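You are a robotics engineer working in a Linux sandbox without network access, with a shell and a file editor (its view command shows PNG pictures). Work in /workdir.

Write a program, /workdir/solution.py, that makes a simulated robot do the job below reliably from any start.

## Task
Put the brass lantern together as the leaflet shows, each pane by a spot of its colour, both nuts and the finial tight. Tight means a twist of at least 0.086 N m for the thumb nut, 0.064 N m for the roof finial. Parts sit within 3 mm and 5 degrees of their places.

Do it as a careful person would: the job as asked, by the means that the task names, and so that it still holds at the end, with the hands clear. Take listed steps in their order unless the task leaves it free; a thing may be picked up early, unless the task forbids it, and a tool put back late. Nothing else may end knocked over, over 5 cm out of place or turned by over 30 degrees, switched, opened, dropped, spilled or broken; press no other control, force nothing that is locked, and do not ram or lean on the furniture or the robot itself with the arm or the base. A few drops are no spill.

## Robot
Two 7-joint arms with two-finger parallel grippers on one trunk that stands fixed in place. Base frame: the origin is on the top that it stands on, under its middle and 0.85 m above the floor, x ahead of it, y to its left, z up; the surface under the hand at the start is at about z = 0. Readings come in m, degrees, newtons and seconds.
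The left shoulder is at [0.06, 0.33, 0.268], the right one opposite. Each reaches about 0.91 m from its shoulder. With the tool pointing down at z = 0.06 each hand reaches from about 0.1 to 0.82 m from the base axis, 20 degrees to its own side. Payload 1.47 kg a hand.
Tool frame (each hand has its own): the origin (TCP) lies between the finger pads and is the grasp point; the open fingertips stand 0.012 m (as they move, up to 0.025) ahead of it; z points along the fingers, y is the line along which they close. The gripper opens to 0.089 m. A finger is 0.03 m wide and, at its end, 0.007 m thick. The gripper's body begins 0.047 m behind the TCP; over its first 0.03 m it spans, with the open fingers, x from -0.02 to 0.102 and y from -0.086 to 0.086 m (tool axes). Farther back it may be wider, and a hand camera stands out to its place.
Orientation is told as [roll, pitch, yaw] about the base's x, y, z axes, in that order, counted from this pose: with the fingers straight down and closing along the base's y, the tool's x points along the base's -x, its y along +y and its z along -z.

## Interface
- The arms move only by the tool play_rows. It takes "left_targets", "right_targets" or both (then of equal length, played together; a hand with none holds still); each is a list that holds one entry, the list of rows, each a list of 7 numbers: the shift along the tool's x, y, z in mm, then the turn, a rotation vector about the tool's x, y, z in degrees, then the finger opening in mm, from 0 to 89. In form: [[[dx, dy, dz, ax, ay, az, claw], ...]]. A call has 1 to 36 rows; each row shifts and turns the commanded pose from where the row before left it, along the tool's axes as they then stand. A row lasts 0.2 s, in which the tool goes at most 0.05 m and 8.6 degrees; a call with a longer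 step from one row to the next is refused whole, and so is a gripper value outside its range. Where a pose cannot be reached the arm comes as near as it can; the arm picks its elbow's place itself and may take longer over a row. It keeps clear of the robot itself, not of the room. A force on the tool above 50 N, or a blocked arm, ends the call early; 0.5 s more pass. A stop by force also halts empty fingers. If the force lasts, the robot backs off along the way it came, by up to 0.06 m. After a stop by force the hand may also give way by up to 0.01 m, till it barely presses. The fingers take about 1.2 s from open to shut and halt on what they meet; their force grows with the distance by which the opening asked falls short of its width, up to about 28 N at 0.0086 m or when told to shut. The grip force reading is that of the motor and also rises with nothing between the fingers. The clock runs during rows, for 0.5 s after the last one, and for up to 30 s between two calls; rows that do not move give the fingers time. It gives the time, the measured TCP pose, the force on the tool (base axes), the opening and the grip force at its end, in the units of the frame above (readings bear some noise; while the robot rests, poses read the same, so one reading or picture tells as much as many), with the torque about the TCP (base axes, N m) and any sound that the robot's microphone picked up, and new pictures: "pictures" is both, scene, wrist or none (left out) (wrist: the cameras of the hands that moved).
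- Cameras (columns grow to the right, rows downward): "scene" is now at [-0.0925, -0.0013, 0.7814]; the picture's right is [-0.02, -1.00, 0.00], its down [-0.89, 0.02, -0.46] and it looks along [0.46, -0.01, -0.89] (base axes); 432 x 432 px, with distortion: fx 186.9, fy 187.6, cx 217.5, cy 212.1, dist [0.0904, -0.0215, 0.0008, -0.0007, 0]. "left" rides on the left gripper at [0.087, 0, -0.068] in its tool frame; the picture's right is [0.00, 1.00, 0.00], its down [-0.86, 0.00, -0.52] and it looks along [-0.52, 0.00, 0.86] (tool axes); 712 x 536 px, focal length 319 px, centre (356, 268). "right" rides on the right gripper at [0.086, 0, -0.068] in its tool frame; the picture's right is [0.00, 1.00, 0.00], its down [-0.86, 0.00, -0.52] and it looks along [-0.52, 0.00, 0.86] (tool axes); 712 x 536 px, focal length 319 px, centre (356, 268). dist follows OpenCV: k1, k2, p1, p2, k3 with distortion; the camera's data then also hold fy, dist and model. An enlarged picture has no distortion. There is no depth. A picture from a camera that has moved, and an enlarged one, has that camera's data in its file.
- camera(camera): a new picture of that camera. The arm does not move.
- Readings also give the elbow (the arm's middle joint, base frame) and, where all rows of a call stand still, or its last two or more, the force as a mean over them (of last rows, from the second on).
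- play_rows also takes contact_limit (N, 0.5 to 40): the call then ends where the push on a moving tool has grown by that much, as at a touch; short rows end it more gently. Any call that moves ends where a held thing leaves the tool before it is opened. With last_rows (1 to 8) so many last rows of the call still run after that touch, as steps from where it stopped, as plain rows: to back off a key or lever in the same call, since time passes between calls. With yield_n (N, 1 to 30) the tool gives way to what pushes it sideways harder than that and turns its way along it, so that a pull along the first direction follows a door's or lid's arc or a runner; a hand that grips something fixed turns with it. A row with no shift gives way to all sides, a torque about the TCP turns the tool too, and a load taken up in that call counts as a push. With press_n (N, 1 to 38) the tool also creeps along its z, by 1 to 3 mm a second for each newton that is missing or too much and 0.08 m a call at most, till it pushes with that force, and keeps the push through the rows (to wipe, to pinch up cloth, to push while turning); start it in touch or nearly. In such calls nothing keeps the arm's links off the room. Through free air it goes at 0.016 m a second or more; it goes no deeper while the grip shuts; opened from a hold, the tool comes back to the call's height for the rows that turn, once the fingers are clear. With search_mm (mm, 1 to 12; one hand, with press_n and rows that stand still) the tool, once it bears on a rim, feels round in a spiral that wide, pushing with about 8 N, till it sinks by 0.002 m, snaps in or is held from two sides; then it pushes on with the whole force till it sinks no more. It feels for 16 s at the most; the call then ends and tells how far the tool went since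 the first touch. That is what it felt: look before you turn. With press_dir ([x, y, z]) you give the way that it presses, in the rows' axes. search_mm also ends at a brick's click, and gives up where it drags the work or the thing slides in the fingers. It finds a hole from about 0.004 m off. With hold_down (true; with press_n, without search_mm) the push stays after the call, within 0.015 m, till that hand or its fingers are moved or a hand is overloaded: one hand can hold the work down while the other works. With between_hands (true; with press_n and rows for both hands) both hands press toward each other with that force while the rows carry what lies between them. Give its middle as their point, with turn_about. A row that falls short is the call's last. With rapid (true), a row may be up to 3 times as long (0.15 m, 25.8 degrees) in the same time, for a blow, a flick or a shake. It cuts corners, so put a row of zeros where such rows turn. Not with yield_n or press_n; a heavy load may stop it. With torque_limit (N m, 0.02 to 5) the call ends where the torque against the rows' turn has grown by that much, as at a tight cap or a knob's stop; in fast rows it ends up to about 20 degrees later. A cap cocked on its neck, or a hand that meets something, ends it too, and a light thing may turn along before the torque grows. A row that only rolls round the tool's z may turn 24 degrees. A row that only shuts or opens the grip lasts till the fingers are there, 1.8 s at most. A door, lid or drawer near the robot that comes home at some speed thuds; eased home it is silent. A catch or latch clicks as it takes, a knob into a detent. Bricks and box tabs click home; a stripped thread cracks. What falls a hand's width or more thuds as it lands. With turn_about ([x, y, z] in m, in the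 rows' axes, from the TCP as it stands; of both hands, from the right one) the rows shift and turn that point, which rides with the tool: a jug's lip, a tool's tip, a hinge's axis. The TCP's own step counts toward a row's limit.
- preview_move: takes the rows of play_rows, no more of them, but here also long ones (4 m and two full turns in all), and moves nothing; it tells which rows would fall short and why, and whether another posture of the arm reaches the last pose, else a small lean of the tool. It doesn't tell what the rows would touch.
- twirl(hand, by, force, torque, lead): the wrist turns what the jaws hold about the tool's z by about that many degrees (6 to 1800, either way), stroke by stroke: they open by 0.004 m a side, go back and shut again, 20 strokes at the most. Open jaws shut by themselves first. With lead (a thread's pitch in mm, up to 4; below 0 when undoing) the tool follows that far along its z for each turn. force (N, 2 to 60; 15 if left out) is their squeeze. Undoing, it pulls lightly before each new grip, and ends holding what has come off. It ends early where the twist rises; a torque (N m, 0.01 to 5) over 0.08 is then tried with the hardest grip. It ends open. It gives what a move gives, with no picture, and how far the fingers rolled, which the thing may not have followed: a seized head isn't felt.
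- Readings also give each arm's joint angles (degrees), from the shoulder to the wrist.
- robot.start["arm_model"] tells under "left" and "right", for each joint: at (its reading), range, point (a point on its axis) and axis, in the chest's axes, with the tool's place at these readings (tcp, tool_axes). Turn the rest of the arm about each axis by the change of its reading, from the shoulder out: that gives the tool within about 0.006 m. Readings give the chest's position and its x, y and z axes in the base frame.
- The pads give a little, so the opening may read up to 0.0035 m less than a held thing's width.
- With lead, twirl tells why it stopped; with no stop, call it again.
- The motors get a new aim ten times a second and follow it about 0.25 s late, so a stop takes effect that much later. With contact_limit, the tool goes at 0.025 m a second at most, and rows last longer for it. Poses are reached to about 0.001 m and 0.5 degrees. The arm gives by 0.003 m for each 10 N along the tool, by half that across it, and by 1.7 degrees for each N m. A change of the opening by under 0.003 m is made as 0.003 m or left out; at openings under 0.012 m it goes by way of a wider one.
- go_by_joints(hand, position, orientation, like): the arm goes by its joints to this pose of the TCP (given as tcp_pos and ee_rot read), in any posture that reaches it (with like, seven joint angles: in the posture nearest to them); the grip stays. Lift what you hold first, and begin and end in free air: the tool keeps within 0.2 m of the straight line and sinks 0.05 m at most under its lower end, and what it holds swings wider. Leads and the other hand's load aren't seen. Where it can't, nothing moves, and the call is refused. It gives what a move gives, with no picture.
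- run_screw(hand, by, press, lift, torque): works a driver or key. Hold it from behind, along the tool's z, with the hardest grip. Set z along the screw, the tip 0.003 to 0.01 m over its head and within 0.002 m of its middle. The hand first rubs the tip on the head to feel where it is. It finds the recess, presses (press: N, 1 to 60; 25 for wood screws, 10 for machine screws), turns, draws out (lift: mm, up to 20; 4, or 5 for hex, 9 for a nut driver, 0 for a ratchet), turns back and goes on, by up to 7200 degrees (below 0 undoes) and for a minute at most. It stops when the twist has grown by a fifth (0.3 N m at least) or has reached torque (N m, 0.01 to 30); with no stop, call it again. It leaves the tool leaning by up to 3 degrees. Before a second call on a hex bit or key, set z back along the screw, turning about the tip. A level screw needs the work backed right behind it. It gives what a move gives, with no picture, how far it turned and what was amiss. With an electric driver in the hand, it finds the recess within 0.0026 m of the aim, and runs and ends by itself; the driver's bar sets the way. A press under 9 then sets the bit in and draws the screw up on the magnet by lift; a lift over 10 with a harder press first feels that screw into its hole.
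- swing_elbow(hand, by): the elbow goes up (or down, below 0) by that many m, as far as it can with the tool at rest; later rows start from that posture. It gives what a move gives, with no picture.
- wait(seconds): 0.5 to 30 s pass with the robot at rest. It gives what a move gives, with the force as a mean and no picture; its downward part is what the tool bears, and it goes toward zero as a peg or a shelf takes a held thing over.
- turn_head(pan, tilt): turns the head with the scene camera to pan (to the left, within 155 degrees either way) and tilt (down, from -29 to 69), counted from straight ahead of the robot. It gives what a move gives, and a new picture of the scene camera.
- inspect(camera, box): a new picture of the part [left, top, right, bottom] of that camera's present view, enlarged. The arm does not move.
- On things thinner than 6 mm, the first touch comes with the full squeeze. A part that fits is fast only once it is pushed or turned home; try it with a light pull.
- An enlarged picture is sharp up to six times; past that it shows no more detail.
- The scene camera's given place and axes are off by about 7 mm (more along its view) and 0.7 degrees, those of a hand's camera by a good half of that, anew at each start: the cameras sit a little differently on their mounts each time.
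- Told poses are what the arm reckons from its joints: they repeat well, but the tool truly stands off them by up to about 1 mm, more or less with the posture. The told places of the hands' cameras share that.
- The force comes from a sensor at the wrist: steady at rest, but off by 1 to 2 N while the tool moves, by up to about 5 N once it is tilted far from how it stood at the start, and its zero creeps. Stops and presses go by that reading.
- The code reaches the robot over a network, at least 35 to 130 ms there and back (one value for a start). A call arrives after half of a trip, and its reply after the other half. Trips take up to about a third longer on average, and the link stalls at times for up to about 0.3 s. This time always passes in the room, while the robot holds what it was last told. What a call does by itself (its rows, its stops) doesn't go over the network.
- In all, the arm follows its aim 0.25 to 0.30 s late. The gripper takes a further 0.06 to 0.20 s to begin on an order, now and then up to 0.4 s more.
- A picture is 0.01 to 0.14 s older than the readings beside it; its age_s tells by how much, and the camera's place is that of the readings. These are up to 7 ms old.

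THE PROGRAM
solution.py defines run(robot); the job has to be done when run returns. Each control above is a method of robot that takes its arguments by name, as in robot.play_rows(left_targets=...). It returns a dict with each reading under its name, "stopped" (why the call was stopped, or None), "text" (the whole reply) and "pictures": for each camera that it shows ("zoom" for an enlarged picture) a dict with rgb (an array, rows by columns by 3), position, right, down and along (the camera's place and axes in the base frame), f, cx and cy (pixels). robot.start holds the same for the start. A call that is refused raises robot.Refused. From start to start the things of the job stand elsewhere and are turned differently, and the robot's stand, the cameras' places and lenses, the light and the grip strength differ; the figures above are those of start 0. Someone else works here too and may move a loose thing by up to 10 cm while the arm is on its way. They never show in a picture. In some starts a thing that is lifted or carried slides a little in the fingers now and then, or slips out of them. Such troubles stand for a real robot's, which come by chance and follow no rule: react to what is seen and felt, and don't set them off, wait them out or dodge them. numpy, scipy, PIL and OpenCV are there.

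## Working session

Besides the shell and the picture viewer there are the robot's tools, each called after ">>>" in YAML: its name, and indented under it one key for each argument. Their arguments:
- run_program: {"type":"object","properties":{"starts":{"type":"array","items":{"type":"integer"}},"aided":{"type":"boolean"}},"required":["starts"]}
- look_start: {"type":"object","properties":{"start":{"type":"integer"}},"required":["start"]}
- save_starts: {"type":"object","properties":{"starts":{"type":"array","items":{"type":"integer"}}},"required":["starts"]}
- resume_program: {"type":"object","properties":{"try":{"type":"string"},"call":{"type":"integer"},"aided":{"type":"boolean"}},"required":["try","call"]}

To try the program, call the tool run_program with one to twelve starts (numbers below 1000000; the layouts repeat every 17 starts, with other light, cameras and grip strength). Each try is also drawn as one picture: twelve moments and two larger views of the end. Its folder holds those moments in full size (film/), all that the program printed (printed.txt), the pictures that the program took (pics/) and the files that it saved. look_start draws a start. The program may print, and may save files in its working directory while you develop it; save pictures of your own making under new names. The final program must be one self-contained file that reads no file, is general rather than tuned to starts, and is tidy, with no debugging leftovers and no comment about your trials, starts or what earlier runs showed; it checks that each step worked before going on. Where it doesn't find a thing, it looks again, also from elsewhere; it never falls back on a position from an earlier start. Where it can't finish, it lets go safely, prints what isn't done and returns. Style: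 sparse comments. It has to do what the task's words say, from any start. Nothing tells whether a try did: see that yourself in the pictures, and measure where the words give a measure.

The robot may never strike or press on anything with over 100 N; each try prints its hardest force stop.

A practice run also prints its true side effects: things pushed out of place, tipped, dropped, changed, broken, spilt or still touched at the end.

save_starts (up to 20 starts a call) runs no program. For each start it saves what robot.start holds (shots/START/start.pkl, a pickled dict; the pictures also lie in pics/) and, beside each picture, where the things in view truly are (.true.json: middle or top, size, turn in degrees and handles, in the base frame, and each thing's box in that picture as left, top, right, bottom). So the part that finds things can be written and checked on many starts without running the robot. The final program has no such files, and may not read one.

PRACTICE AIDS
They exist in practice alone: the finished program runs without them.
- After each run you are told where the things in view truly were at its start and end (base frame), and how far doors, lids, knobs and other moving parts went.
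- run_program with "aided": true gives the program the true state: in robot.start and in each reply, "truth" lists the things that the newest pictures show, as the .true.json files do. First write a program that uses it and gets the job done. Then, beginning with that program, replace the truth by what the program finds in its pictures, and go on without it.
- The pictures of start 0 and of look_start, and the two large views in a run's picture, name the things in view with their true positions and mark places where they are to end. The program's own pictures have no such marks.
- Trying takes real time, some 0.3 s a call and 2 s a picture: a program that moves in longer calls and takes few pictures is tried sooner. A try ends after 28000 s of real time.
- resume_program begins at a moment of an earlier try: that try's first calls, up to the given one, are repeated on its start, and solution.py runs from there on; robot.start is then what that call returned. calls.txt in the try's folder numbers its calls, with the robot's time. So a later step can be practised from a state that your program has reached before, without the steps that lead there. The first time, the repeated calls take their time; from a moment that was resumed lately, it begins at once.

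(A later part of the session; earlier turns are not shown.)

```bash
cd /workdir; ls; ls dev; cat dev/full.sh; cat dev/build.py; wc -l dev/*.py
```

```text
dev
pics
runs
shots
solution.py
start0
__pycache__
arm.py
build.py
cal008.pkl
data.py
dbg.py
dims.py
ed.py
find.py
full.sh
job.py
kin0.py
lib0.py
mkstates.py
mont.py
old
parts.py
plan.py
res.sh
sb.sh
show.py
states
t_c.py
t_c2.py
t_dbg.py
t_find.py
t_flip.py
t_m2.py
t_mask.py
t_nut.py
t_nut2.py
t_pane.py
t_pane2.py
t_pane3.py
t_plan.py
t_prev.py
t_prev2.py
t_prev3.py
t_why.py
tf.sh
vis.py
Racks: slot 5, rails 6 wide x 14 high x 50. Pane tapered 2.7x1.2 at BOTH ends (reversible). Pane slot in crown: +-1.5 mm in-plane.
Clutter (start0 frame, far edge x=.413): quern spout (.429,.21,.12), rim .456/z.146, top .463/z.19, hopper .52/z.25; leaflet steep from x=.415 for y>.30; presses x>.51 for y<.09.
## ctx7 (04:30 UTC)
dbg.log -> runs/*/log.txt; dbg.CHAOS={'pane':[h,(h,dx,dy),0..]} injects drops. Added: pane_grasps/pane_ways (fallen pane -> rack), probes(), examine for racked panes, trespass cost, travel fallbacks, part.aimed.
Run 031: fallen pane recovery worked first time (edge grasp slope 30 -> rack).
#!/bin/bash
cat > /workdir/solution.py <<EOT
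import sys; sys.path.insert(0,'/workdir/dev')
from dbg import *
def run(robot):
    try: J.run(Proxy(robot))
    except Exception: print(traceback.format_exc()[-700:])
EOT
"""build.py: concatenates the modules into /workdir/solution.py without the dev logging"""
import re,ast,sys
HEAD='''"""Assembles the brass lantern: base, cup, candle, columns, crown, panes, roof, thumb nuts and finial.

The hand cameras find each part by its colour and measure it by fitting its edges. Every part is measured again in the
hand and over its seat, and is lowered by touch. After a setback the whole board is looked over anew.
"""
'''
out=[]
for m in 'vis parts find arm plan job'.split():
    s=open('/workdir/dev/%s.py'%m).read()
    s=re.sub(r'^from (vis|parts|find|arm|plan) import \*\n','',s,flags=re.M)
    s=re.sub(r'^ *(log\(|find\.log).*\n','',s,flags=re.M)
    out.append(s.strip('\n'))
text=HEAD+'\n\n\n'.join(out)+'\n'
ast.parse(text)
open(sys.argv[1] if len(sys.argv)>1 else '/workdir/solution.py','w').write(text)
print(len(text.splitlines()),'lines; longest',max(map(len,text.splitlines())))
   208 dev/arm.py
    18 dev/build.py
     8 dev/data.py
    88 dev/dbg.py
    61 dev/dims.py
     4 dev/ed.py
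   242 dev/find.py
   687 dev/job.py
    28 dev/kin0.py
    60 dev/lib0.py
    15 dev/mkstates.py
    13 dev/mont.py
   108 dev/parts.py
   232 dev/plan.py
    11 dev/show.py
    11 dev/t_c.py
    12 dev/t_c2.py
    25 dev/t_dbg.py
    42 dev/t_find.py
    13 dev/t_flip.py
    12 dev/t_m2.py
     9 dev/t_mask.py
    13 dev/t_nut.py
    11 dev/t_nut2.py
    22 dev/t_pane.py
    14 dev/t_pane2.py
    18 dev/t_pane3.py
    26 dev/t_plan.py
    25 dev/t_prev.py
    26 dev/t_prev2.py
    26 dev/t_prev3.py
    37 dev/t_why.py
   317 dev/vis.py
  2442 total
```

```bash
cd /workdir/dev; cat job.py
```

```text
from plan import *

# ---------------------------------------------------------------- the job

OVERVIEW = [136, 0, 576, 331]
LOOKOUTS = [[(.36, .32, 12, 20), (.29, .08, 180, 10)], [(.29, .3, 180, 10), (.36, .1, 0, 20)]]
STEPS = [[CUP], [CANDLE], [COLUMN], [CROWN], PANES.values(), [ROOF], [NUT], [FINIAL]]
HOVER, AHEAD = .02, .47
PATIENCE, MOST_STEPS = 9, 130


class Part:
    def __init__(self, kind):
        self.kind, self.rank, self.moves, self.tight = kind, 0, 0, False
        self.pose = self.seat = self.aimed = self.rack = None

    @property
    def cloud(self):
        return apply(self.pose, self.kind.shape.cloud)


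class Load:
    """A part in a hand."""

    def __init__(self, arm, part, grasp):
        self.arm, self.part, self.grasp, self.origin, self.held = arm, part, grasp, part.pose, inv(grasp.pose)

    def hand_at(self, pose):
        return pose @ inv(self.held)


def canonical(kind, T):
    """The same placement, with a reversible part's top up and a round part's x axis as high as can be."""
    if kind.reversible and T[2, 2] < 0:
        T = T @ upended(kind)
    return T if kind.symmetry else T @ spin(heading(T[2]))


def probes(first, second):
    """Offsets (mm) at which to try a place: twice at its middle, then to both sides along two steps."""
    return [shift(*np.multiply(step, sign * MM))
            for step, signs in ((first, (0, 0, 1, -1)), (second, (1, -1))) for sign in signs]


class Job:
    def __init__(self, robot):
        self.arms = [Arm(robot, 'left'), Arm(robot, 'right')]
        self.parts = [Part(kind) for kind in KIT]
        self.base = self.parts[0]
        self.base.seat = np.eye(4)
        self.board, self.busy, self.colours = None, None, None
        self.fixtures, self.shunned, self.intent, self.load = np.zeros((0, 3)), [], None, None
        self.lookouts = itertools.cycle(LOOKOUTS)

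    # ---- what is known

    def solids(self, *but):
        return [(p.kind.shape, p.pose) for p in self.parts if p.pose is not None and p not in but]

    def obstacles(self, *but):
        return np.vstack([self.fixtures, *(apply(T, shape.cloud) for shape, T in self.solids(*but))])

    def seated(self, *kinds):
        return [p for p in self.parts if p.seat is not None and (p.kind in kinds or not kinds)]

    def movable(self):
        return [p for p in self.parts if p.pose is not None and p.seat is None and not p.kind.symmetry]

    def move_lantern(self, part, pose):
        for p in self.seated():
            p.pose = pose @ inv(part.seat) @ p.seat

    # ---- moving about

    def travel(self, arm, T, load=np.zeros((0, 3))):
        """Take the hand, and the load points that ride with it, over everything to T."""
        self.employ(arm)
        body = np.vstack([hand_shape(round(arm.width / MM)).points, (.06, 0, -.3), load])
        ceiling = self.obstacles()[:, 2].max(initial=.13) + .025
        wall = self.board.pose[0, 3] + self.board.half[0] + .09 if self.board else AHEAD

        def extent(P, way):
            along = P[:3, 2] @ way
            return P[:3, 3] @ way + (body[:, 2] * along + np.hypot(*body.T[:2]) * np.sqrt(max(1 - along ** 2, 0))).max()

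        def aloft(P):
            return shift(min(wall - extent(P, [1, 0, 0]), 0), 0, max(ceiling + extent(P, -UP), 0)) @ P

        def over(joints):
            return aloft(arm.forward(joints)[0])

        joints = arm.solve(T)
        if joints is None and self.intent:
            joints = arm.solve(T, arm.solve(self.intent[1]))
        tops = [] if joints is None else [arm.way_up(T, joints, aloft(T)[2, 3] - less) for less in (0, .015)]
        if not any(tops):
            raise OutOfReach('the place is out of reach')
        top, joints = next(filter(None, tops))
        higher = arm.solve(aloft(top), joints)
        last = joints if higher is None else higher
        arm.rise(aloft(arm.aim)[2, 3])
        with contextlib.suppress(OutOfReach):
            arm.line(aloft(arm.aim))
        for joints in np.linspace(arm.joints, last, int(np.abs(last - arm.joints)[:6].max() / .6) + 2)[1:]:
            try:
                arm.jump(over(joints), joints)
            except OutOfReach:
                with contextlib.suppress(OutOfReach):
                    arm.line(*map(over, np.linspace(arm.joints, joints, 13)[1:]))
        if not near(arm.pose, over(last), .08, 15):
            raise OutOfReach('the arm finds no way there')
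        if not arm.line(top, T, pace=.005, touch=TOUCH):
            raise Setback('something is in the way')

    def employ(self, arm):
        """Get the other arm out of this one's way."""
        if self.busy not in (arm, None):
            self.rest(self.busy)
        self.busy = arm

    def rest(self, arm):
        self.busy = None
        self.travel(arm, arm.rest)
        self.busy = None

    # ---- looking

    def overview(self):
        views, places = [], next(self.lookouts)
        for arm in self.arms:
            for x, y, yaw, pitch in places:
                self.travel(arm, frame(tool_axes(yaw * arm.side, pitch), (x, y * arm.side, .335)))
                views.append(arm.view(OVERVIEW))
                views[-1].arm = arm
        return views

    def calibrate(self, arm):
        """Work out how the hand's camera sits, from views of the base all round."""
        base, views = self.base, []
        for yaw, height in ((20, .27), (110, .21), (200, .27), (290, .21)):
            R = tool_axes(arm.side * (yaw - 30))
            self.travel(arm, frame(R, np.r_[base.pose[:2, 3], height] - .03 * R[:, 0]))
            views.append(arm.zoom(base.cloud, 2 * MM))
        for reach in (10 * MM, 2 * MM):
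            fits = [fit(BASE.shape, base.pose, [view], spread(6, 2), reach, self.solids(base)) for view in views]
            seen = [inv(view.pose) @ f.pose for view, f in zip(views, fits)]

            def misfit(x):
                mount, pose = twist(x[:6]), base.pose @ twist(x[6:])
                points = apply(pose, BASE.shape.cloud)
                return np.concatenate([x[:6] / spread(4, .5), [(self.board.level(points) - points[:, 2]).max() / (.2 * MM)],
                                       *(untwist(inv(pose) @ view.told @ mount @ T) / spread(.5, .15)
                                         for view, T in zip(views, seen))])
            result = least_squares(misfit, np.zeros(12), x_scale=MM)
            arm.mount, base.pose = twist(result.x[:6]), base.pose @ twist(result.x[6:])
            for view in views:
                view.pose = view.told @ arm.mount
        log('calib', arm.name, result.x[:6] / spread(1, 1), base.pose[:3, 3], [round(f.share, 2) for f in fits], np.abs(result.fun).max())
        if np.abs(result.fun).max() > 6 or min(f.share for f in fits) < .35:
            raise Setback('the base did not stay in place')
        base.pose = sixth(BASE, base.pose, views)

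    def zone(self, margin):
        """The cells of the grid in which to look: on the board and round it, but for the robot's feet."""
        feet = [np.linalg.norm(GRID - arm.shoulder[:2], axis=2) > .075 for arm in self.arms]
        return np.all([*feet, self.board.inside(np.dstack([GRID, GRID[..., 0]])) > -margin], axis=0)

    def still_there(self, kind, pose, views, others):
        """The pose at which these views show a thing, if that is about where it was."""
        T, share, _ = refine(kind, [pose], views, others, self.board.level, 4 * kind.large)
        match = agreement(kind, T, views, [evidence(view, kind.paint, others) for view in views])
        return T if share * match > .2 and near(T @ shift(*kind.middle), pose @ shift(*kind.middle), .01) else None

    def search(self, views):
        """Check everything against these views and look for what is not where it was."""
        log('views', views=views)
        solids = [placed(solid, part.seat) for part in self.seated() for solid in part.kind.shape.solids]
        yaw = heading(self.base.pose[:3, 0])
        lantern = Kind('lantern', solids, [[turn(UP, yaw + a) for a in range(-30, 31, 6)]], symmetry=180)
        for part in self.parts:
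            if part.pose is not None and part.seat is None:
                if self.still_there(part.kind, part.pose, views, self.solids(part)) is None:
                    part.pose = None
        loose = self.solids(*self.seated())
        T = self.still_there(lantern, self.base.pose, views, loose)
        for _, T in [(lantern, T)] if T is not None else find([lantern], views, self.board, loose, self.zone(.1)):
            if not near(T, self.base.pose, 3 * MM, 2):
                log('lantern moved', T[:3, 3], heading(T[:3, 0]) - yaw)
                self.move_lantern(self.base, T if self.seated(COLUMN) else sixth(BASE, T, views))
        lost = [part for part in self.parts if part.pose is None]
        for kind, T in find([part.kind for part in lost], views, self.board, self.solids(), self.zone(.18)):
            next(p for p in lost if p.kind is kind and p.pose is None).pose = canonical(kind, T)
        log('search', [(p.kind.name, None if p.pose is None else (apply(p.pose, p.kind.middle).round(3).tolist(), round(angle(p.pose[:3, 2], UP)), round(heading(p.pose[:3, 0])))) for p in lost if len(lost) < 9 or p.pose is None or p.pose[2, 2] < .995])

    def look_into_lantern(self, part):
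        """See whether a lost part has stayed in the seat that it was last brought to."""
        arm, kind, views = min(self.arms, key=lambda a: abs(a.shoulder[1] - self.base.pose[1, 3])), part.kind, []
        for yaw in (90, 210):
            R = tool_axes(yaw * arm.side)
            self.travel(arm, frame(R, np.r_[self.base.pose[:2, 3], .26] - .03 * R[:, 0]))
            views.append(self.sight_lantern(arm))
        proud, others = THREAD * (kind in TORQUES), self.solids()
        T, share, _ = fit(kind.shape, self.base.pose @ part.aimed @ shift(z=proud), views,
                          spread((1, 1, .7 + proud / MM), 1), 3 * MM, others)
        painted = not kind.flat or agreement(kind, T, views, [evidence(view, kind.paint, []) for view in views]) > .3
        log('into', kind.name, share, painted, show=(views[0], kind.shape, T))
        if share > .5 and painted:
            part.pose, part.seat = T, part.aimed

    def take_stock(self):
        self.put_back()
        self.search(self.overview())
        for part in self.parts:
            if part.pose is None and part.aimed is not None:
                self.look_into_lantern(part)

    def get_ready(self):
        for arm in self.arms:
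            self.rest(arm)
        views = self.overview()
        self.board = Board(views)
        found = find([BASE], views[1::2], self.board, [], self.zone(.08))
        if not found:
            raise Setback('the base is nowhere to be seen')
        self.base.pose = found[0][1]
        for arm in self.arms[::-1]:
            self.calibrate(arm)
        for view in views:
            view.pose = view.told @ view.arm.mount
        self.board = Board(views)
        self.search(views)
        self.colours = self.spot_colours(views)
        self.fixtures = self.find_fixtures()
        log('board', self.board.pose[:2, 3], self.board.half, self.colours)

    def spot_colours(self, views):
        """The colour of the spot by each side of the base; facing sides share one."""
        votes = np.zeros((3, 3))
        for k, view in itertools.product(range(6), views):
            points = apply(self.base.pose @ side(k) @ shift(SPOT_CIRCLE), circle(4, 16)[0])
            x, y = view.project(points[view.shows(points)]).round().astype(int).T
            votes[k % 3] += [view.masks[colour][y, x].sum() for colour in COLOURS]
        order = max(itertools.permutations(range(3)), key=lambda order: votes[range(3), order].sum())
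        return [COLOURS[i] for i in order] * 2

    def find_fixtures(self):
        """Points of the board's rim, and of the racks, pegs and rails that the parts stand on."""
        corners = self.board.half * [[1, 1], [1, -1], [-1, -1], [-1, 1], [1, 1]]
        rim = np.vstack([np.linspace(a, b, 150) for a, b in zip(corners, corners[1:])])
        points = [apply(self.board.pose, np.c_[rim, np.full(len(rim), BOARD_TOP - 2 * MM)])]
        for part in (part for part in self.parts if part.pose is not None):
            if racked(part.kind, part.pose):
                part.rack = part.pose
                points.append(apply(part.pose, RACK.cloud))
            if part.kind is COLUMN:
                points.append(apply(part.pose, PEG.cloud))
            if part.kind is CROWN:
                points.append(apply(frame(self.board.pose[:3, :3], part.pose[:3, 3]), RAILS.cloud))
        return np.vstack(points)

    def sight(self, arm, part, views=()):
        """Measure a loose part anew from where the hand is; returns the view."""
        view, others = arm.zoom(part.cloud), self.solids(part)
        T, share, _ = refine(part.kind, [part.pose], [view, *views], others, self.board.level, 5)
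        match = agreement(part.kind, T, [view], [evidence(view, part.kind.paint, others)])
        log('sight', part.kind.name, apply(T, part.kind.middle), 'd', apply(T, part.kind.middle) - apply(part.pose, part.kind.middle), 'tilt', angle(T[:3, 2], UP), share, match, show=(view, part.kind.shape, T))
        if share * (1 + match) < .55:
            raise Setback(f'the {part.kind.name} is not where it was')
        part.pose = T
        return view

    def sight_lantern(self, arm, blockers=()):
        """Measure the lantern anew by its uppermost large part."""
        anchor = [p for kind in (BASE, CROWN, ROOF) for p in self.seated(kind)][-1]
        view = arm.zoom(anchor.cloud, 2 * MM)

        def measure(step):
            return fit(anchor.kind.shape, anchor.pose @ step, [view], spread((4, 4, 1), (.2, .2, 2)), 5 * MM,
                       [*self.solids(anchor), *blockers])

        T, share, _ = found = measure(np.eye(4))
        if share < .45:
            steps = [shift(x * MM, y * MM) @ spin(a) for x in (-4, 4) for y in (-4, 4) for a in (-6, 0, 6)]
            T, share, _ = best([found, *map(measure, steps)])
        log('lantern', anchor.kind.name, T[:3, 3], 'd', untwist(inv(anchor.pose) @ T) / spread(1, 1), share, show=(view, anchor.kind.shape, T))
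        if share < .35:
            raise Setback('the lantern is not where it was')
        self.move_lantern(anchor, T)
        return view

    def sight_hold(self, load):
        """Measure how a part sits in the hand, in which it may have slid; returns whether that could be told."""
        arm, kind, pads = load.arm, load.part.kind, shift(z=.015)
        T, prior = arm.pose @ load.held, spread((2, .7, 2), (3, 3, 2) if kind.large else (.7, 3, .5))
        edge_on = kind.flat and load.grasp.width == kind.width
        view = arm.zoom(apply(T, kind.shape.cloud), (14 if kind.flat else 6) * MM)
        if edge_on:
            T, prior = pane_ends(kind, T, view, spread((1.3, .01, 5), (.01, 3, .01))), spread((.01, 1, .01), (.4, .01, .4))

        def measure(step):
            start = arm.pose @ pads @ step @ inv(arm.pose @ pads) @ T
< truncated lines 302-431 >
...e.pose @ seat, entry)
        raise Setback(f'the {part.kind.name} does not go in')

    def screw_on(self, load, seat, entry):
        """Feel a nut onto its rod, take it again squarely and tighten it."""
        arm, part = load.arm, load.part
        for _ in range(3):
            self.aim(load, seat, entry)
            top = self.sight_stud(load, self.base.pose @ seat @ shift(z=entry))
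            goal, slide = shift(z=THREAD - entry) @ top, entry - THREAD
            short = self.lower(load, goal, slide)
            if short > slide / 3:
                reply = arm.play([np.zeros(6)] * 5, press_n=6, search_mm=4)
                short = (arm.pose @ load.held - goal)[2, 3] - told(reply, 'sank') * 2 * MM
                log('feel', short / MM, reply.get(f'the {arm.name} tool went since the first touch'))
            if -THREAD < short < slide / 3:
                part.pose, part.seat, self.load = frame(goal[:3, :3], (arm.pose @ load.held)[:3, 3]), seat, None
                arm.fingers(load.grasp.opening)
                arm.line(part.pose @ load.grasp.pose, pace=.002)
                return self.tighten(arm, part)
            self.back_up(load, top, 0)
        raise Setback(f'the {part.kind.name} does not go onto its thread')

    def tighten(self, arm, part):
        """Twirl the nut between the open fingers till it is tight, and see that it is down on its seat."""
        kind = part.kind
        for _ in range(4):
            reply = arm.call('twirl', hand=arm.name, by=900, force=15, torque=TORQUES[kind], lead=PITCH)
            log('twirl', arm.pose[:3, 3], arm.width, {k: v for k, v in reply.items() if not k.startswith(('left', 'right', 'chest', 'head', 'text', 'pict'))})
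            if reply['stopped']:
                break
        part.pose = frame(part.pose[:3, :3], np.r_[arm.pose[:2, 3], (self.base.pose @ part.seat)[2, 3]])
        self.let_go(arm, kind.width + 4 * MM)
        view = arm.zoom(part.cloud)
        T, share, _ = fit(kind.shape, part.pose, [view], spread((.7, .7, 4), .5), 5 * MM)
        log('tight', (T - part.pose)[:3, 3] / MM, share, show=(view, kind.shape, T))
        if not told(reply, 'torque asked') or share < .3 or T[2, 3] - part.pose[2, 3] > 3 * MM:
            raise Setback(f'the {kind.name} is not tight')
        part.tight = True

    # ---- deciding

    def seats(self, kind):
        """The free seats for a kind in the base's frame, each with the height above it at which it is entered."""
        if kind is COLUMN:
            seats = [(corner(k) @ shift(z=FLOOR), (ROD_TOP if k % 3 == 0 else SHORT_ROD_TOP) - FLOOR) for k in range(6)]
        elif kind is NUT:
            seats = [(corner(k) @ shift(z=ROOF_SEAT + ROOF_PLATE), ROD_TOP - ROOF_SEAT - ROOF_PLATE) for k in (0, 3)]
        elif kind.flat:
            seats = [(side(k) @ shift(PANE_CIRCLE, 0, FLOOR) @ spin(90), ROOF_SEAT - FLOOR)
                     for k in range(6) if self.colours[k] == kind.paint]
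        else:
            z, top = {CUP: (FLOOR, FLOOR + 6 * MM), CANDLE: (FLOOR + 3.5 * MM, FLOOR + CUP.height),
                      CROWN: (CROWN_SEAT, ROD_TOP), ROOF: (ROOF_SEAT, ROD_TOP),
                      FINIAL: (ROOF_SEAT + NECK_TOP, ROOF_SEAT + STUD_TOP)}[kind]
            seats = [(shift(z=z), top - z)]
        return [(T, entry) for T, entry in seats if all(apart(T, p.seat)[0] > .01 for p in self.seated(kind))]

    def planner(self, *without):
        return Planner(self.arms, self.board, self.obstacles(*without), self.shunned, without[0].kind.tip if without else 0)

    def examine(self, part):
        """Close views of both ends of a part that does not stand upright, or of both faces of a pane that does."""
        if part.pose[2, 2] > .98 and not part.kind.flat:
            return []
        middle, planner = apply(part.pose, part.kind.middle), self.planner()
        screens = np.vstack([apply(T, shape.triangles) for shape, T in self.solids(part)
                             if shape is BASE.shape or near(T, part.pose, .2)])
        options = []
        for arm, yaw, (pitch, aside) in itertools.product(self.arms, range(0, 360, 30), ((0, 0), (0, .05), (-15, .02))):
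            R = tool_axes(yaw, pitch)
            T = frame(R, np.r_[middle[:2], planner.height] + aside * unit(R[:, 0] * [1, 1, 0]))
            eye = (T @ arm.camera)[:3, 3]
            cost = planner.hand_cost(T, arm.width, arm.width) + planner.reach(arm, T)[0] + (arm is not self.busy)
            options.append((cost + 10 * (hidden(eye, part.cloud[::5], screens).mean() + aside), arm, T, eye - middle))
        across = 1 if part.kind.flat and abs(part.pose[2, 1]) < .7 else 0 if part.pose[2, 2] < -.98 else 2
        views, axis = [], unit(part.pose[:3, across] * [1, 1, 0])
        for end in (axis, -axis):
            _, arm, T, _ = min(options, key=lambda o: o[0] + 12 * max(.35 - unit(o[3]) @ end, 0))
            self.intent = arm, T
            self.travel(arm, T)
            views.append(self.sight(arm, part, views))
        part.pose = canonical(part.kind, part.pose)
        return views

    def advance(self, part):
        """Bring a part to its seat, or else into a better position for that."""
        kind, views = part.kind, self.examine(part)
        if part.seat is None:
            seats = [(T @ spin(a), entry) for T, entry in self.seats(kind) for a in range(0, 360, kind.symmetry or 15)]
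        else:
            seats = [(inv(self.base.pose) @ part.pose, 0)]
        goals = [(0, self.base.pose @ T) for T, _ in seats]
        choice = part.pose[2, 2] > .7 and self.planner(part).pick(part, top_grasps(kind), lambda _: goals, self.busy)
        if not choice:
            return self.reposition(part, views)
        _, arm, grasp, index, _ = choice
        log('plan seat', kind.name, arm.name, heading(-(part.pose @ grasp.pose)[:3, 0]), heading(-(choice.goal @ grasp.pose)[:3, 0]), 'cost', choice.cost, 'tilt', angle(grasp.pose[:3, 2], -UP))
        if part.seat is None:
            (self.screw_on if kind in TORQUES else self.insert)(self.pick(arm, part, grasp, views), *seats[index])
        else:
            self.reach(arm, part, grasp)
            self.tighten(arm, part)

    def round_ways(self, part, planner, reserved):
        """(cost, grasps, goals) for standing a round part in a free place, and for laying it where that can be done."""
        kind = part.kind
        spots = [(cost + min(planner.access(frame(tool_axes(a), point + .03 * UP), kind.width) for a in range(0, 360, 90)),
                  point) for cost, point in planner.spots(part.pose[:3, 3], reserved)]

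        def standing(grasp):
            R = np.eye(3) if grasp.slope is None else turn(grasp.pose[:3, 1], -lean_for(kind, grasp.slope))
            return [(cost, shift(*(point - [0, 0, (kind.shape.points @ R[2]).min()])) @ spin(a) @ frame(R))
                    for cost, point in spots for a in range(0, 360, 20)]

        @functools.cache
        def lying():
            hand = shift(.03, 0, kind.height) @ frame(turn([0, 1, 0], -125))
            return [(cost + planner.access(T @ hand, kind.width), T) for cost, point in spots for a in range(0, 360, 30)
                    for T in [self.board.rest(kind, turn(UP, a) @ turn([0, 1, 0], -90), point[:2])]]

        if part.pose[2, 2] > .98:
            yield 0, top_grasps(kind), standing
        grasps = side_grasps(kind, part.pose, self.board)
        yield 3 * (part.pose[2, 2] > .98), [g for g in grasps if g.slope is not None], standing
        if part.pose[2, 2] < .98:
            yield (9 + 6 * part.moves, grasps + end_grasps(kind, part.pose, self.board),
                   lambda grasp: [(cost, T @ spin(-grasp.roll)) for cost, T in lying()])

    def pane_ways(self, part, planner):
        """(cost, grasps, goals) for standing a fallen pane in a free rack, and for laying it where that can be done."""
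        kind, others = part.kind, cKDTree(np.vstack([apply(T, shape.cloud) for shape, T in self.solids(part)]))
        racks = [frame(align(p.rack[:3, 2], UP) @ p.rack[:3, :3], np.r_[p.rack[:2, 3], BOARD_TOP])
                 for p in self.parts if p.rack is not None]
        racks = [(min(g.cost + planner.access(T @ g.pose, g.width) for g in top_grasps(kind)[::2]), T) for T in racks
                 if others.query(apply(T, kind.shape.cloud))[0].min() > .012 and not near(T, part.pose, .005, 5)]
        standing = [(cost, T @ S) for cost, T in racks for S in pane_turns(kind)]

        @functools.cache
        def lying():
            raising = [(planner.goal(arm, g, standing)[0], arm, g)
                       for g in edge_grasps(kind, (30, 45), [84], [3.1])[::2] for arm in self.arms]
            places = [(cost, self.board.rest(kind, turn(UP, a) @ turn([1, 0, 0], 90), point[:2]))
                      for cost, point in planner.spots(part.pose[:3, 3], (), .056, 6) for a in range(0, 360, 30)]
            places = [(cost + min(planner.goal(arm, g, [(more, T)])[0] for more, arm, g in raising), T) for cost, T in places]
            return [(cost, T @ S) for cost, T in places for S in pane_turns(kind)]

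        yield 0, pane_grasps(kind) + top_grasps(kind), lambda _: standing
        if not racked(kind, part.pose):
            yield 5 + 6 * part.moves, pane_grasps(kind), lambda _: lying()

    def reposition(self, part, views, reserved=()):
        """Bring a loose part into a better position away from the reserved points, or else move a neighbour."""
        kind, planner, least, choice = part.kind, self.planner(part), np.inf, None
        ways = self.pane_ways(part, planner) if kind.flat else self.round_ways(part, planner, reserved)
        for extra, grasps, goals in ways if part.seat is None and not kind.large and part.moves < 8 else ():
            if least > extra + 3 and (better := planner.pick(part, grasps, goals, self.busy, least - extra)):
                least, choice = better.cost + extra, better
        if choice:
            log('plan move', kind.name, choice.arm.name, choice.grasp.slope, (part.pose @ choice.grasp.pose)[:3, 2], choice.goal[:3, 3], choice.goal[:3, 2], least)
            part.moves += 1
            return self.set_down(self.pick(choice.arm, part, choice.grasp, views), choice.goal)
        neighbours = [p for p in self.movable() if p.kind is not kind and near(p.pose, part.pose, .13)]
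        if neighbours and not reserved:
            nearest = min(neighbours, key=lambda p: apart(p.pose, part.pose)[0])
            return self.reposition(nearest, self.examine(nearest), [circle(r, 0)[0] + part.pose[:3, 3] for r in (50, 100)])
        part.rank += 1
        raise Setback(f'there is no way to take the {kind.name}')

    def settle_base(self):
        """Move the base, or a part in its way, so that it comes to stand flat in the middle of the board."""
        base, R = self.base, align(self.base.pose[:3, 2], UP) @ self.base.pose[:3, :3]
        fixed = self.obstacles(base, *self.movable())
        fixed, sites = cKDTree(fixed[fixed[:, 2] > BOARD_TOP + MM, :2]), []
        along = apply(inv(self.board.pose), base.pose[:3, 3])[1]
        for x, y in itertools.product((-.02, 0, .02), np.arange(-.15, .15, .005)):
            goal = frame(R, apply(self.board.pose, (x, along + y, BOARD_TOP)))
            swept = np.vstack([circle(r, 0, 36)[0] + point for r in (30, 60, 81)
                               for point in np.linspace(base.pose[:3, 3], goal[:3, 3], 8)[2:]])
            gap, tree = fixed.query(apply(goal, BASE.shape.cloud)[:, :2])[0].min(), cKDTree(swept[:, :2])
            blockers = [p for p in self.movable() if tree.query(p.cloud[:, :2])[0].min() < .012]
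            cost = len(blockers) + 3 * max(1 - gap / .04, 0) + abs(y) / .1 + abs(x) / .04
            cost += 20 * (gap < .008) + 10 * (fixed.query(swept[:, :2])[0].min() < 2 * MM)
            sites.append((cost, goal, swept, blockers))
        _, goal, swept, blockers = min(sites, key=lambda site: site[0])
        if blockers:
            return self.reposition(blockers[0], self.examine(blockers[0]), [swept])
        choice = self.planner(base).pick(base, top_grasps(BASE), lambda _: [(0, goal)], self.busy)
        if not choice:
            base.rank += 1
            raise Setback('there is no way to take the base')
        log('plan base', choice.arm.name, goal[:3, 3])
        self.set_down(self.pick(choice.arm, base, choice.grasp), goal)
        self.sight_lantern(choice.arm)

    def base_unsteady(self):
        pose = self.base.pose
        return len(self.seated()) == 1 and self.base.rank < 2 and (
            self.board.inside(pose[:3, 3]) < .075 or angle(pose[:3, 2], UP) > 2.5)

    def unfinished(self):
        """The parts still to be fitted, in the leaflet's order."""
        def rank(part):
            if part.pose is None:
                return part.seat is None, part.rank, 2
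            remote = min(np.linalg.norm((part.pose[:3, 3] - arm.shoulder)[:2]) for arm in self.arms)
            return part.seat is None, part.rank, part.kind.flat and not racked(part.kind, part.pose), -part.moves, -remote
        return [part for step in STEPS for part in sorted((p for p in self.parts if p.kind in step), key=rank)
                if part.seat is None or part.kind in TORQUES and not part.tight]

    def put_back(self):
        load = self.load
        if load and load.arm.holding:
            self.set_down(load, load.origin)
        elif load:
            load.arm.fingers(load.grasp.opening)
        self.load = None

    def assemble(self):
        setbacks, shaken = 0, False
        for _ in range(MOST_STEPS):
            if not self.unfinished() or setbacks > PATIENCE:
                return
            try:
                part, self.intent = self.unfinished()[0], None
                if self.colours is None:
                    self.get_ready()
                elif shaken:
                    self.take_stock()
                elif self.base_unsteady():
                    self.settle_base()
                elif part.pose is None:
                    raise Setback(f'the {part.kind.name} is nowhere to be seen')
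                else:
                    self.advance(part)
                shaken = False
                log('SAVE')
            except Setback as trouble:
                print(f'setback: {trouble}')
                setbacks, shaken = setbacks + 1, True
                self.shunned += [self.intent] if self.intent else []

    def withdraw(self):
        """Put down what is still held and take the hands away."""
        for step in (self.put_back, *(functools.partial(self.rest, arm) for arm in self.arms if arm is self.busy)):
            try:
                step()
            except Setback as trouble:
                print(f'setback: {trouble}')


def run(robot):
    job = Job(robot)
    job.assemble()
    job.withdraw()
    left = [part.kind.name for part in job.unfinished()]
    print('not done: ' + ', '.join(left) if left else 'the lantern is together')
```

```bash
cd /workdir/dev; sed -n 300,433p job.py
```

```text
        def measure(step):
            start = arm.pose @ pads @ step @ inv(arm.pose @ pads) @ T
            return fit(kind.shape, start, [view], prior, 3 * MM, pivot=inv(start) @ arm.pose @ pads)

        found = measure(np.eye(4))
        if found.share < .55 and not edge_on:
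            down, axis = -arm.pose[2, :3], [0, 0, 1] if kind is BASE else [0, 1, 0]
            steps = [frame(turn(axis, a), down * by * MM) for by in (0, 5, 10, 15) for a in (0, -7, 7)]
            found = best([found, *map(measure, steps[1:])])
        log('hold', kind.name, untwist(inv(arm.pose) @ found.pose @ load.grasp.pose) / spread(1, 1), found.share, arm.width, show=(view, kind.shape, found.pose))
        if found.share > .25:
            load.held = inv(arm.pose) @ found.pose
        return found.share > .25

    def sight_stud(self, load, top):
        """The pose at the tip of a threaded rod, measured past the part in the hand."""
        arm = load.arm
        view = arm.zoom(apply(top, STUD.points))
        T, share, _ = fit(STUD, top, [view], spread((2, 2, .3), .01), 3 * MM, [(load.part.kind.shape, arm.pose @ load.held)])
        log('stud', (T - top)[:3, 3] / MM, share, show=(view, STUD, T))
        return T if share > .3 else top

    # ---- handling

    def reach(self, arm, part, grasp, views=()):
        """Bring the open fingers round a part."""
        self.employ(arm)
        arm.fingers(grasp.opening)
        self.intent = arm, (planned := part.pose @ grasp.pose)
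        self.travel(arm, planned @ shift(z=-STANDOFF))
        self.sight(arm, part, views)
        if not part.kind.symmetry:
            part.pose = part.pose @ spin(heading((inv(part.pose) @ planned)[:3, 1]) - heading(grasp.pose[:3, 1]))
        T = part.pose @ grasp.pose
        if not near(T, planned, .015, 15):
            raise Setback(f'the {part.kind.name} lies otherwise than it seemed')
        arm.line(T @ shift(z=5 * MM - STANDOFF), pace=.01)
        if not arm.line(T, pace=.004, touch=TOUCH) and not near(arm.pose, T, 3 * MM):
            raise Setback(f'the hand met something above the {part.kind.name}')

    def pick(self, arm, part, grasp, views=()):
        self.reach(arm, part, grasp, views)
        arm.fingers(SHUT)
        log('grip', part.kind.name, arm.width, untwist(inv(part.pose @ grasp.pose) @ arm.pose) / spread(1, 1))
        if not max(grasp.width - 5 * MM, .4 * MM) < arm.width < grasp.width + 2.5 * MM:
            self.let_go(arm, max(arm.width, grasp.width))
            raise Setback(f'the fingers missed the {part.kind.name}')
        self.load, arm.holding, part.aimed = Load(arm, part, grasp), grasp.width, None
        if racked(part.kind, part.pose):
            part.rack = part.pose
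        if part is not self.base:
            part.pose = None
        arm.line(shift(z=LIFT) @ arm.aim, pace=.008)
        return self.load

    def carry(self, load, goal):
        if load.part is self.base:
            level = frame(goal[:3, :3], np.r_[self.base.pose[:2, 3], goal[2, 3]])
            load.arm.line(load.hand_at(level), load.hand_at(goal), pace=.01)
        else:
            self.travel(load.arm, load.hand_at(goal), apply(load.held, load.part.kind.shape.points))

    def let_go(self, arm, width):
        self.load = None
        arm.fingers(width + RELEASE)
        with contextlib.suppress(OutOfReach):
            arm.line(arm.aim @ shift(z=-STANDOFF), pace=.01)

    def lower(self, load, goal, entry):
        """Come down onto the goal from `entry` above it, giving way to the side; returns how far short it stopped."""
        arm, T = load.arm, load.hand_at(goal)
        arm.line(shift(z=entry + 8 * MM) @ T, shift(z=entry + 4 * MM) @ T, pace=.006)
        weight = arm.force
        for _ in range(5):
            arm.line(shift(z=-4 * MM) @ T, pace=.003, touch=TOUCH)
            short, push = arm.pose[2, 3] - T[2, 3], arm.force - weight
            log('lowered', untwist(inv(T) @ arm.pose)[:3] / MM, short / MM, push)
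            if short < 2.5 * MM or np.linalg.norm(push[:2]) < max(push[2] / 5, .7) or push[2] > 2 * TOUCH:
                break
            step = shift(*unit(push[:2]) * .6 * MM)
            T = step @ T
            arm.line(step @ arm.aim)
        return short

    def back_up(self, load, goal, entry):
        arm = load.arm
        arm.line(shift(z=(load.hand_at(goal) - arm.aim)[2, 3] + entry + HOVER) @ arm.aim, pace=.008)

    def set_down(self, load, goal):
        part, self.intent = load.part, (load.arm, goal @ load.grasp.pose)
        self.carry(load, shift(z=.04) @ goal)
        slot = racked(part.kind, goal)
        for offset in probes((0, 2.5), (0, 5)) if slot else probes((2, 0), (0, 2)):
            entry = .03 if not self.sight_hold(load) or part is self.base else .016 if slot else 6 * MM
            if self.lower(load, goal @ offset, entry) < (6 * MM if slot else entry):
                break
            self.back_up(load, goal, entry)
        else:
            raise Setback(f'there is no room for the {part.kind.name}')
        goal = goal @ offset
        if .8 < goal[2, 2] < .999 and part.kind.lean:
            goal = self.board.rest(part.kind, align(goal[:3, 2], UP) @ goal[:3, :3], goal[:2, 3])
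        part.pose = canonical(part.kind, goal)
        self.let_go(load.arm, load.grasp.width)

    def aim(self, load, seat, entry):
        """Bring a part over its seat and measure both."""
        arm, kind = load.arm, load.part.kind
        above = shift(z=entry + HOVER) @ self.base.pose @ seat
        self.intent = arm, self.base.pose @ seat @ load.grasp.pose
        if kind is ROOF:
            aside = shift(*load.hand_at(above)[:3, 0] * -.1) @ above
            self.carry(load, shift(z=.1) @ aside)
            self.sight_lantern(arm, [(ROOF.shape, arm.pose @ load.held)])
            arm.line(load.hand_at(aside), load.hand_at(above), pace=.015)
        else:
            self.carry(load, shift(*(above - self.base.pose)[:2, 3] * .5 * kind.flat) @ above)
        load.part.aimed = seat
        if not self.sight_hold(load):
            raise Setback(f'the {kind.name} has shifted in the fingers')
        if kind is not ROOF:
            arm.line(load.hand_at(above), pace=.01)
            self.sight_lantern(arm, [(kind.shape, arm.pose @ load.held)])

    def insert(self, load, seat, entry):
        arm, part = load.arm, load.part
        for offset in probes((2.5, 0), (5, 0)) if part.kind.flat else probes((1.2, 0), (0, 1.2)):
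            self.aim(load, seat, entry)
            if self.lower(load, self.base.pose @ seat @ offset, entry) < 3 * MM:
                part.pose, part.seat = self.base.pose @ seat, seat
                return self.let_go(arm, load.grasp.width)
            self.back_up(load, self.base.pose @ seat, entry)
        raise Setback(f'the {part.kind.name} does not go in')
```

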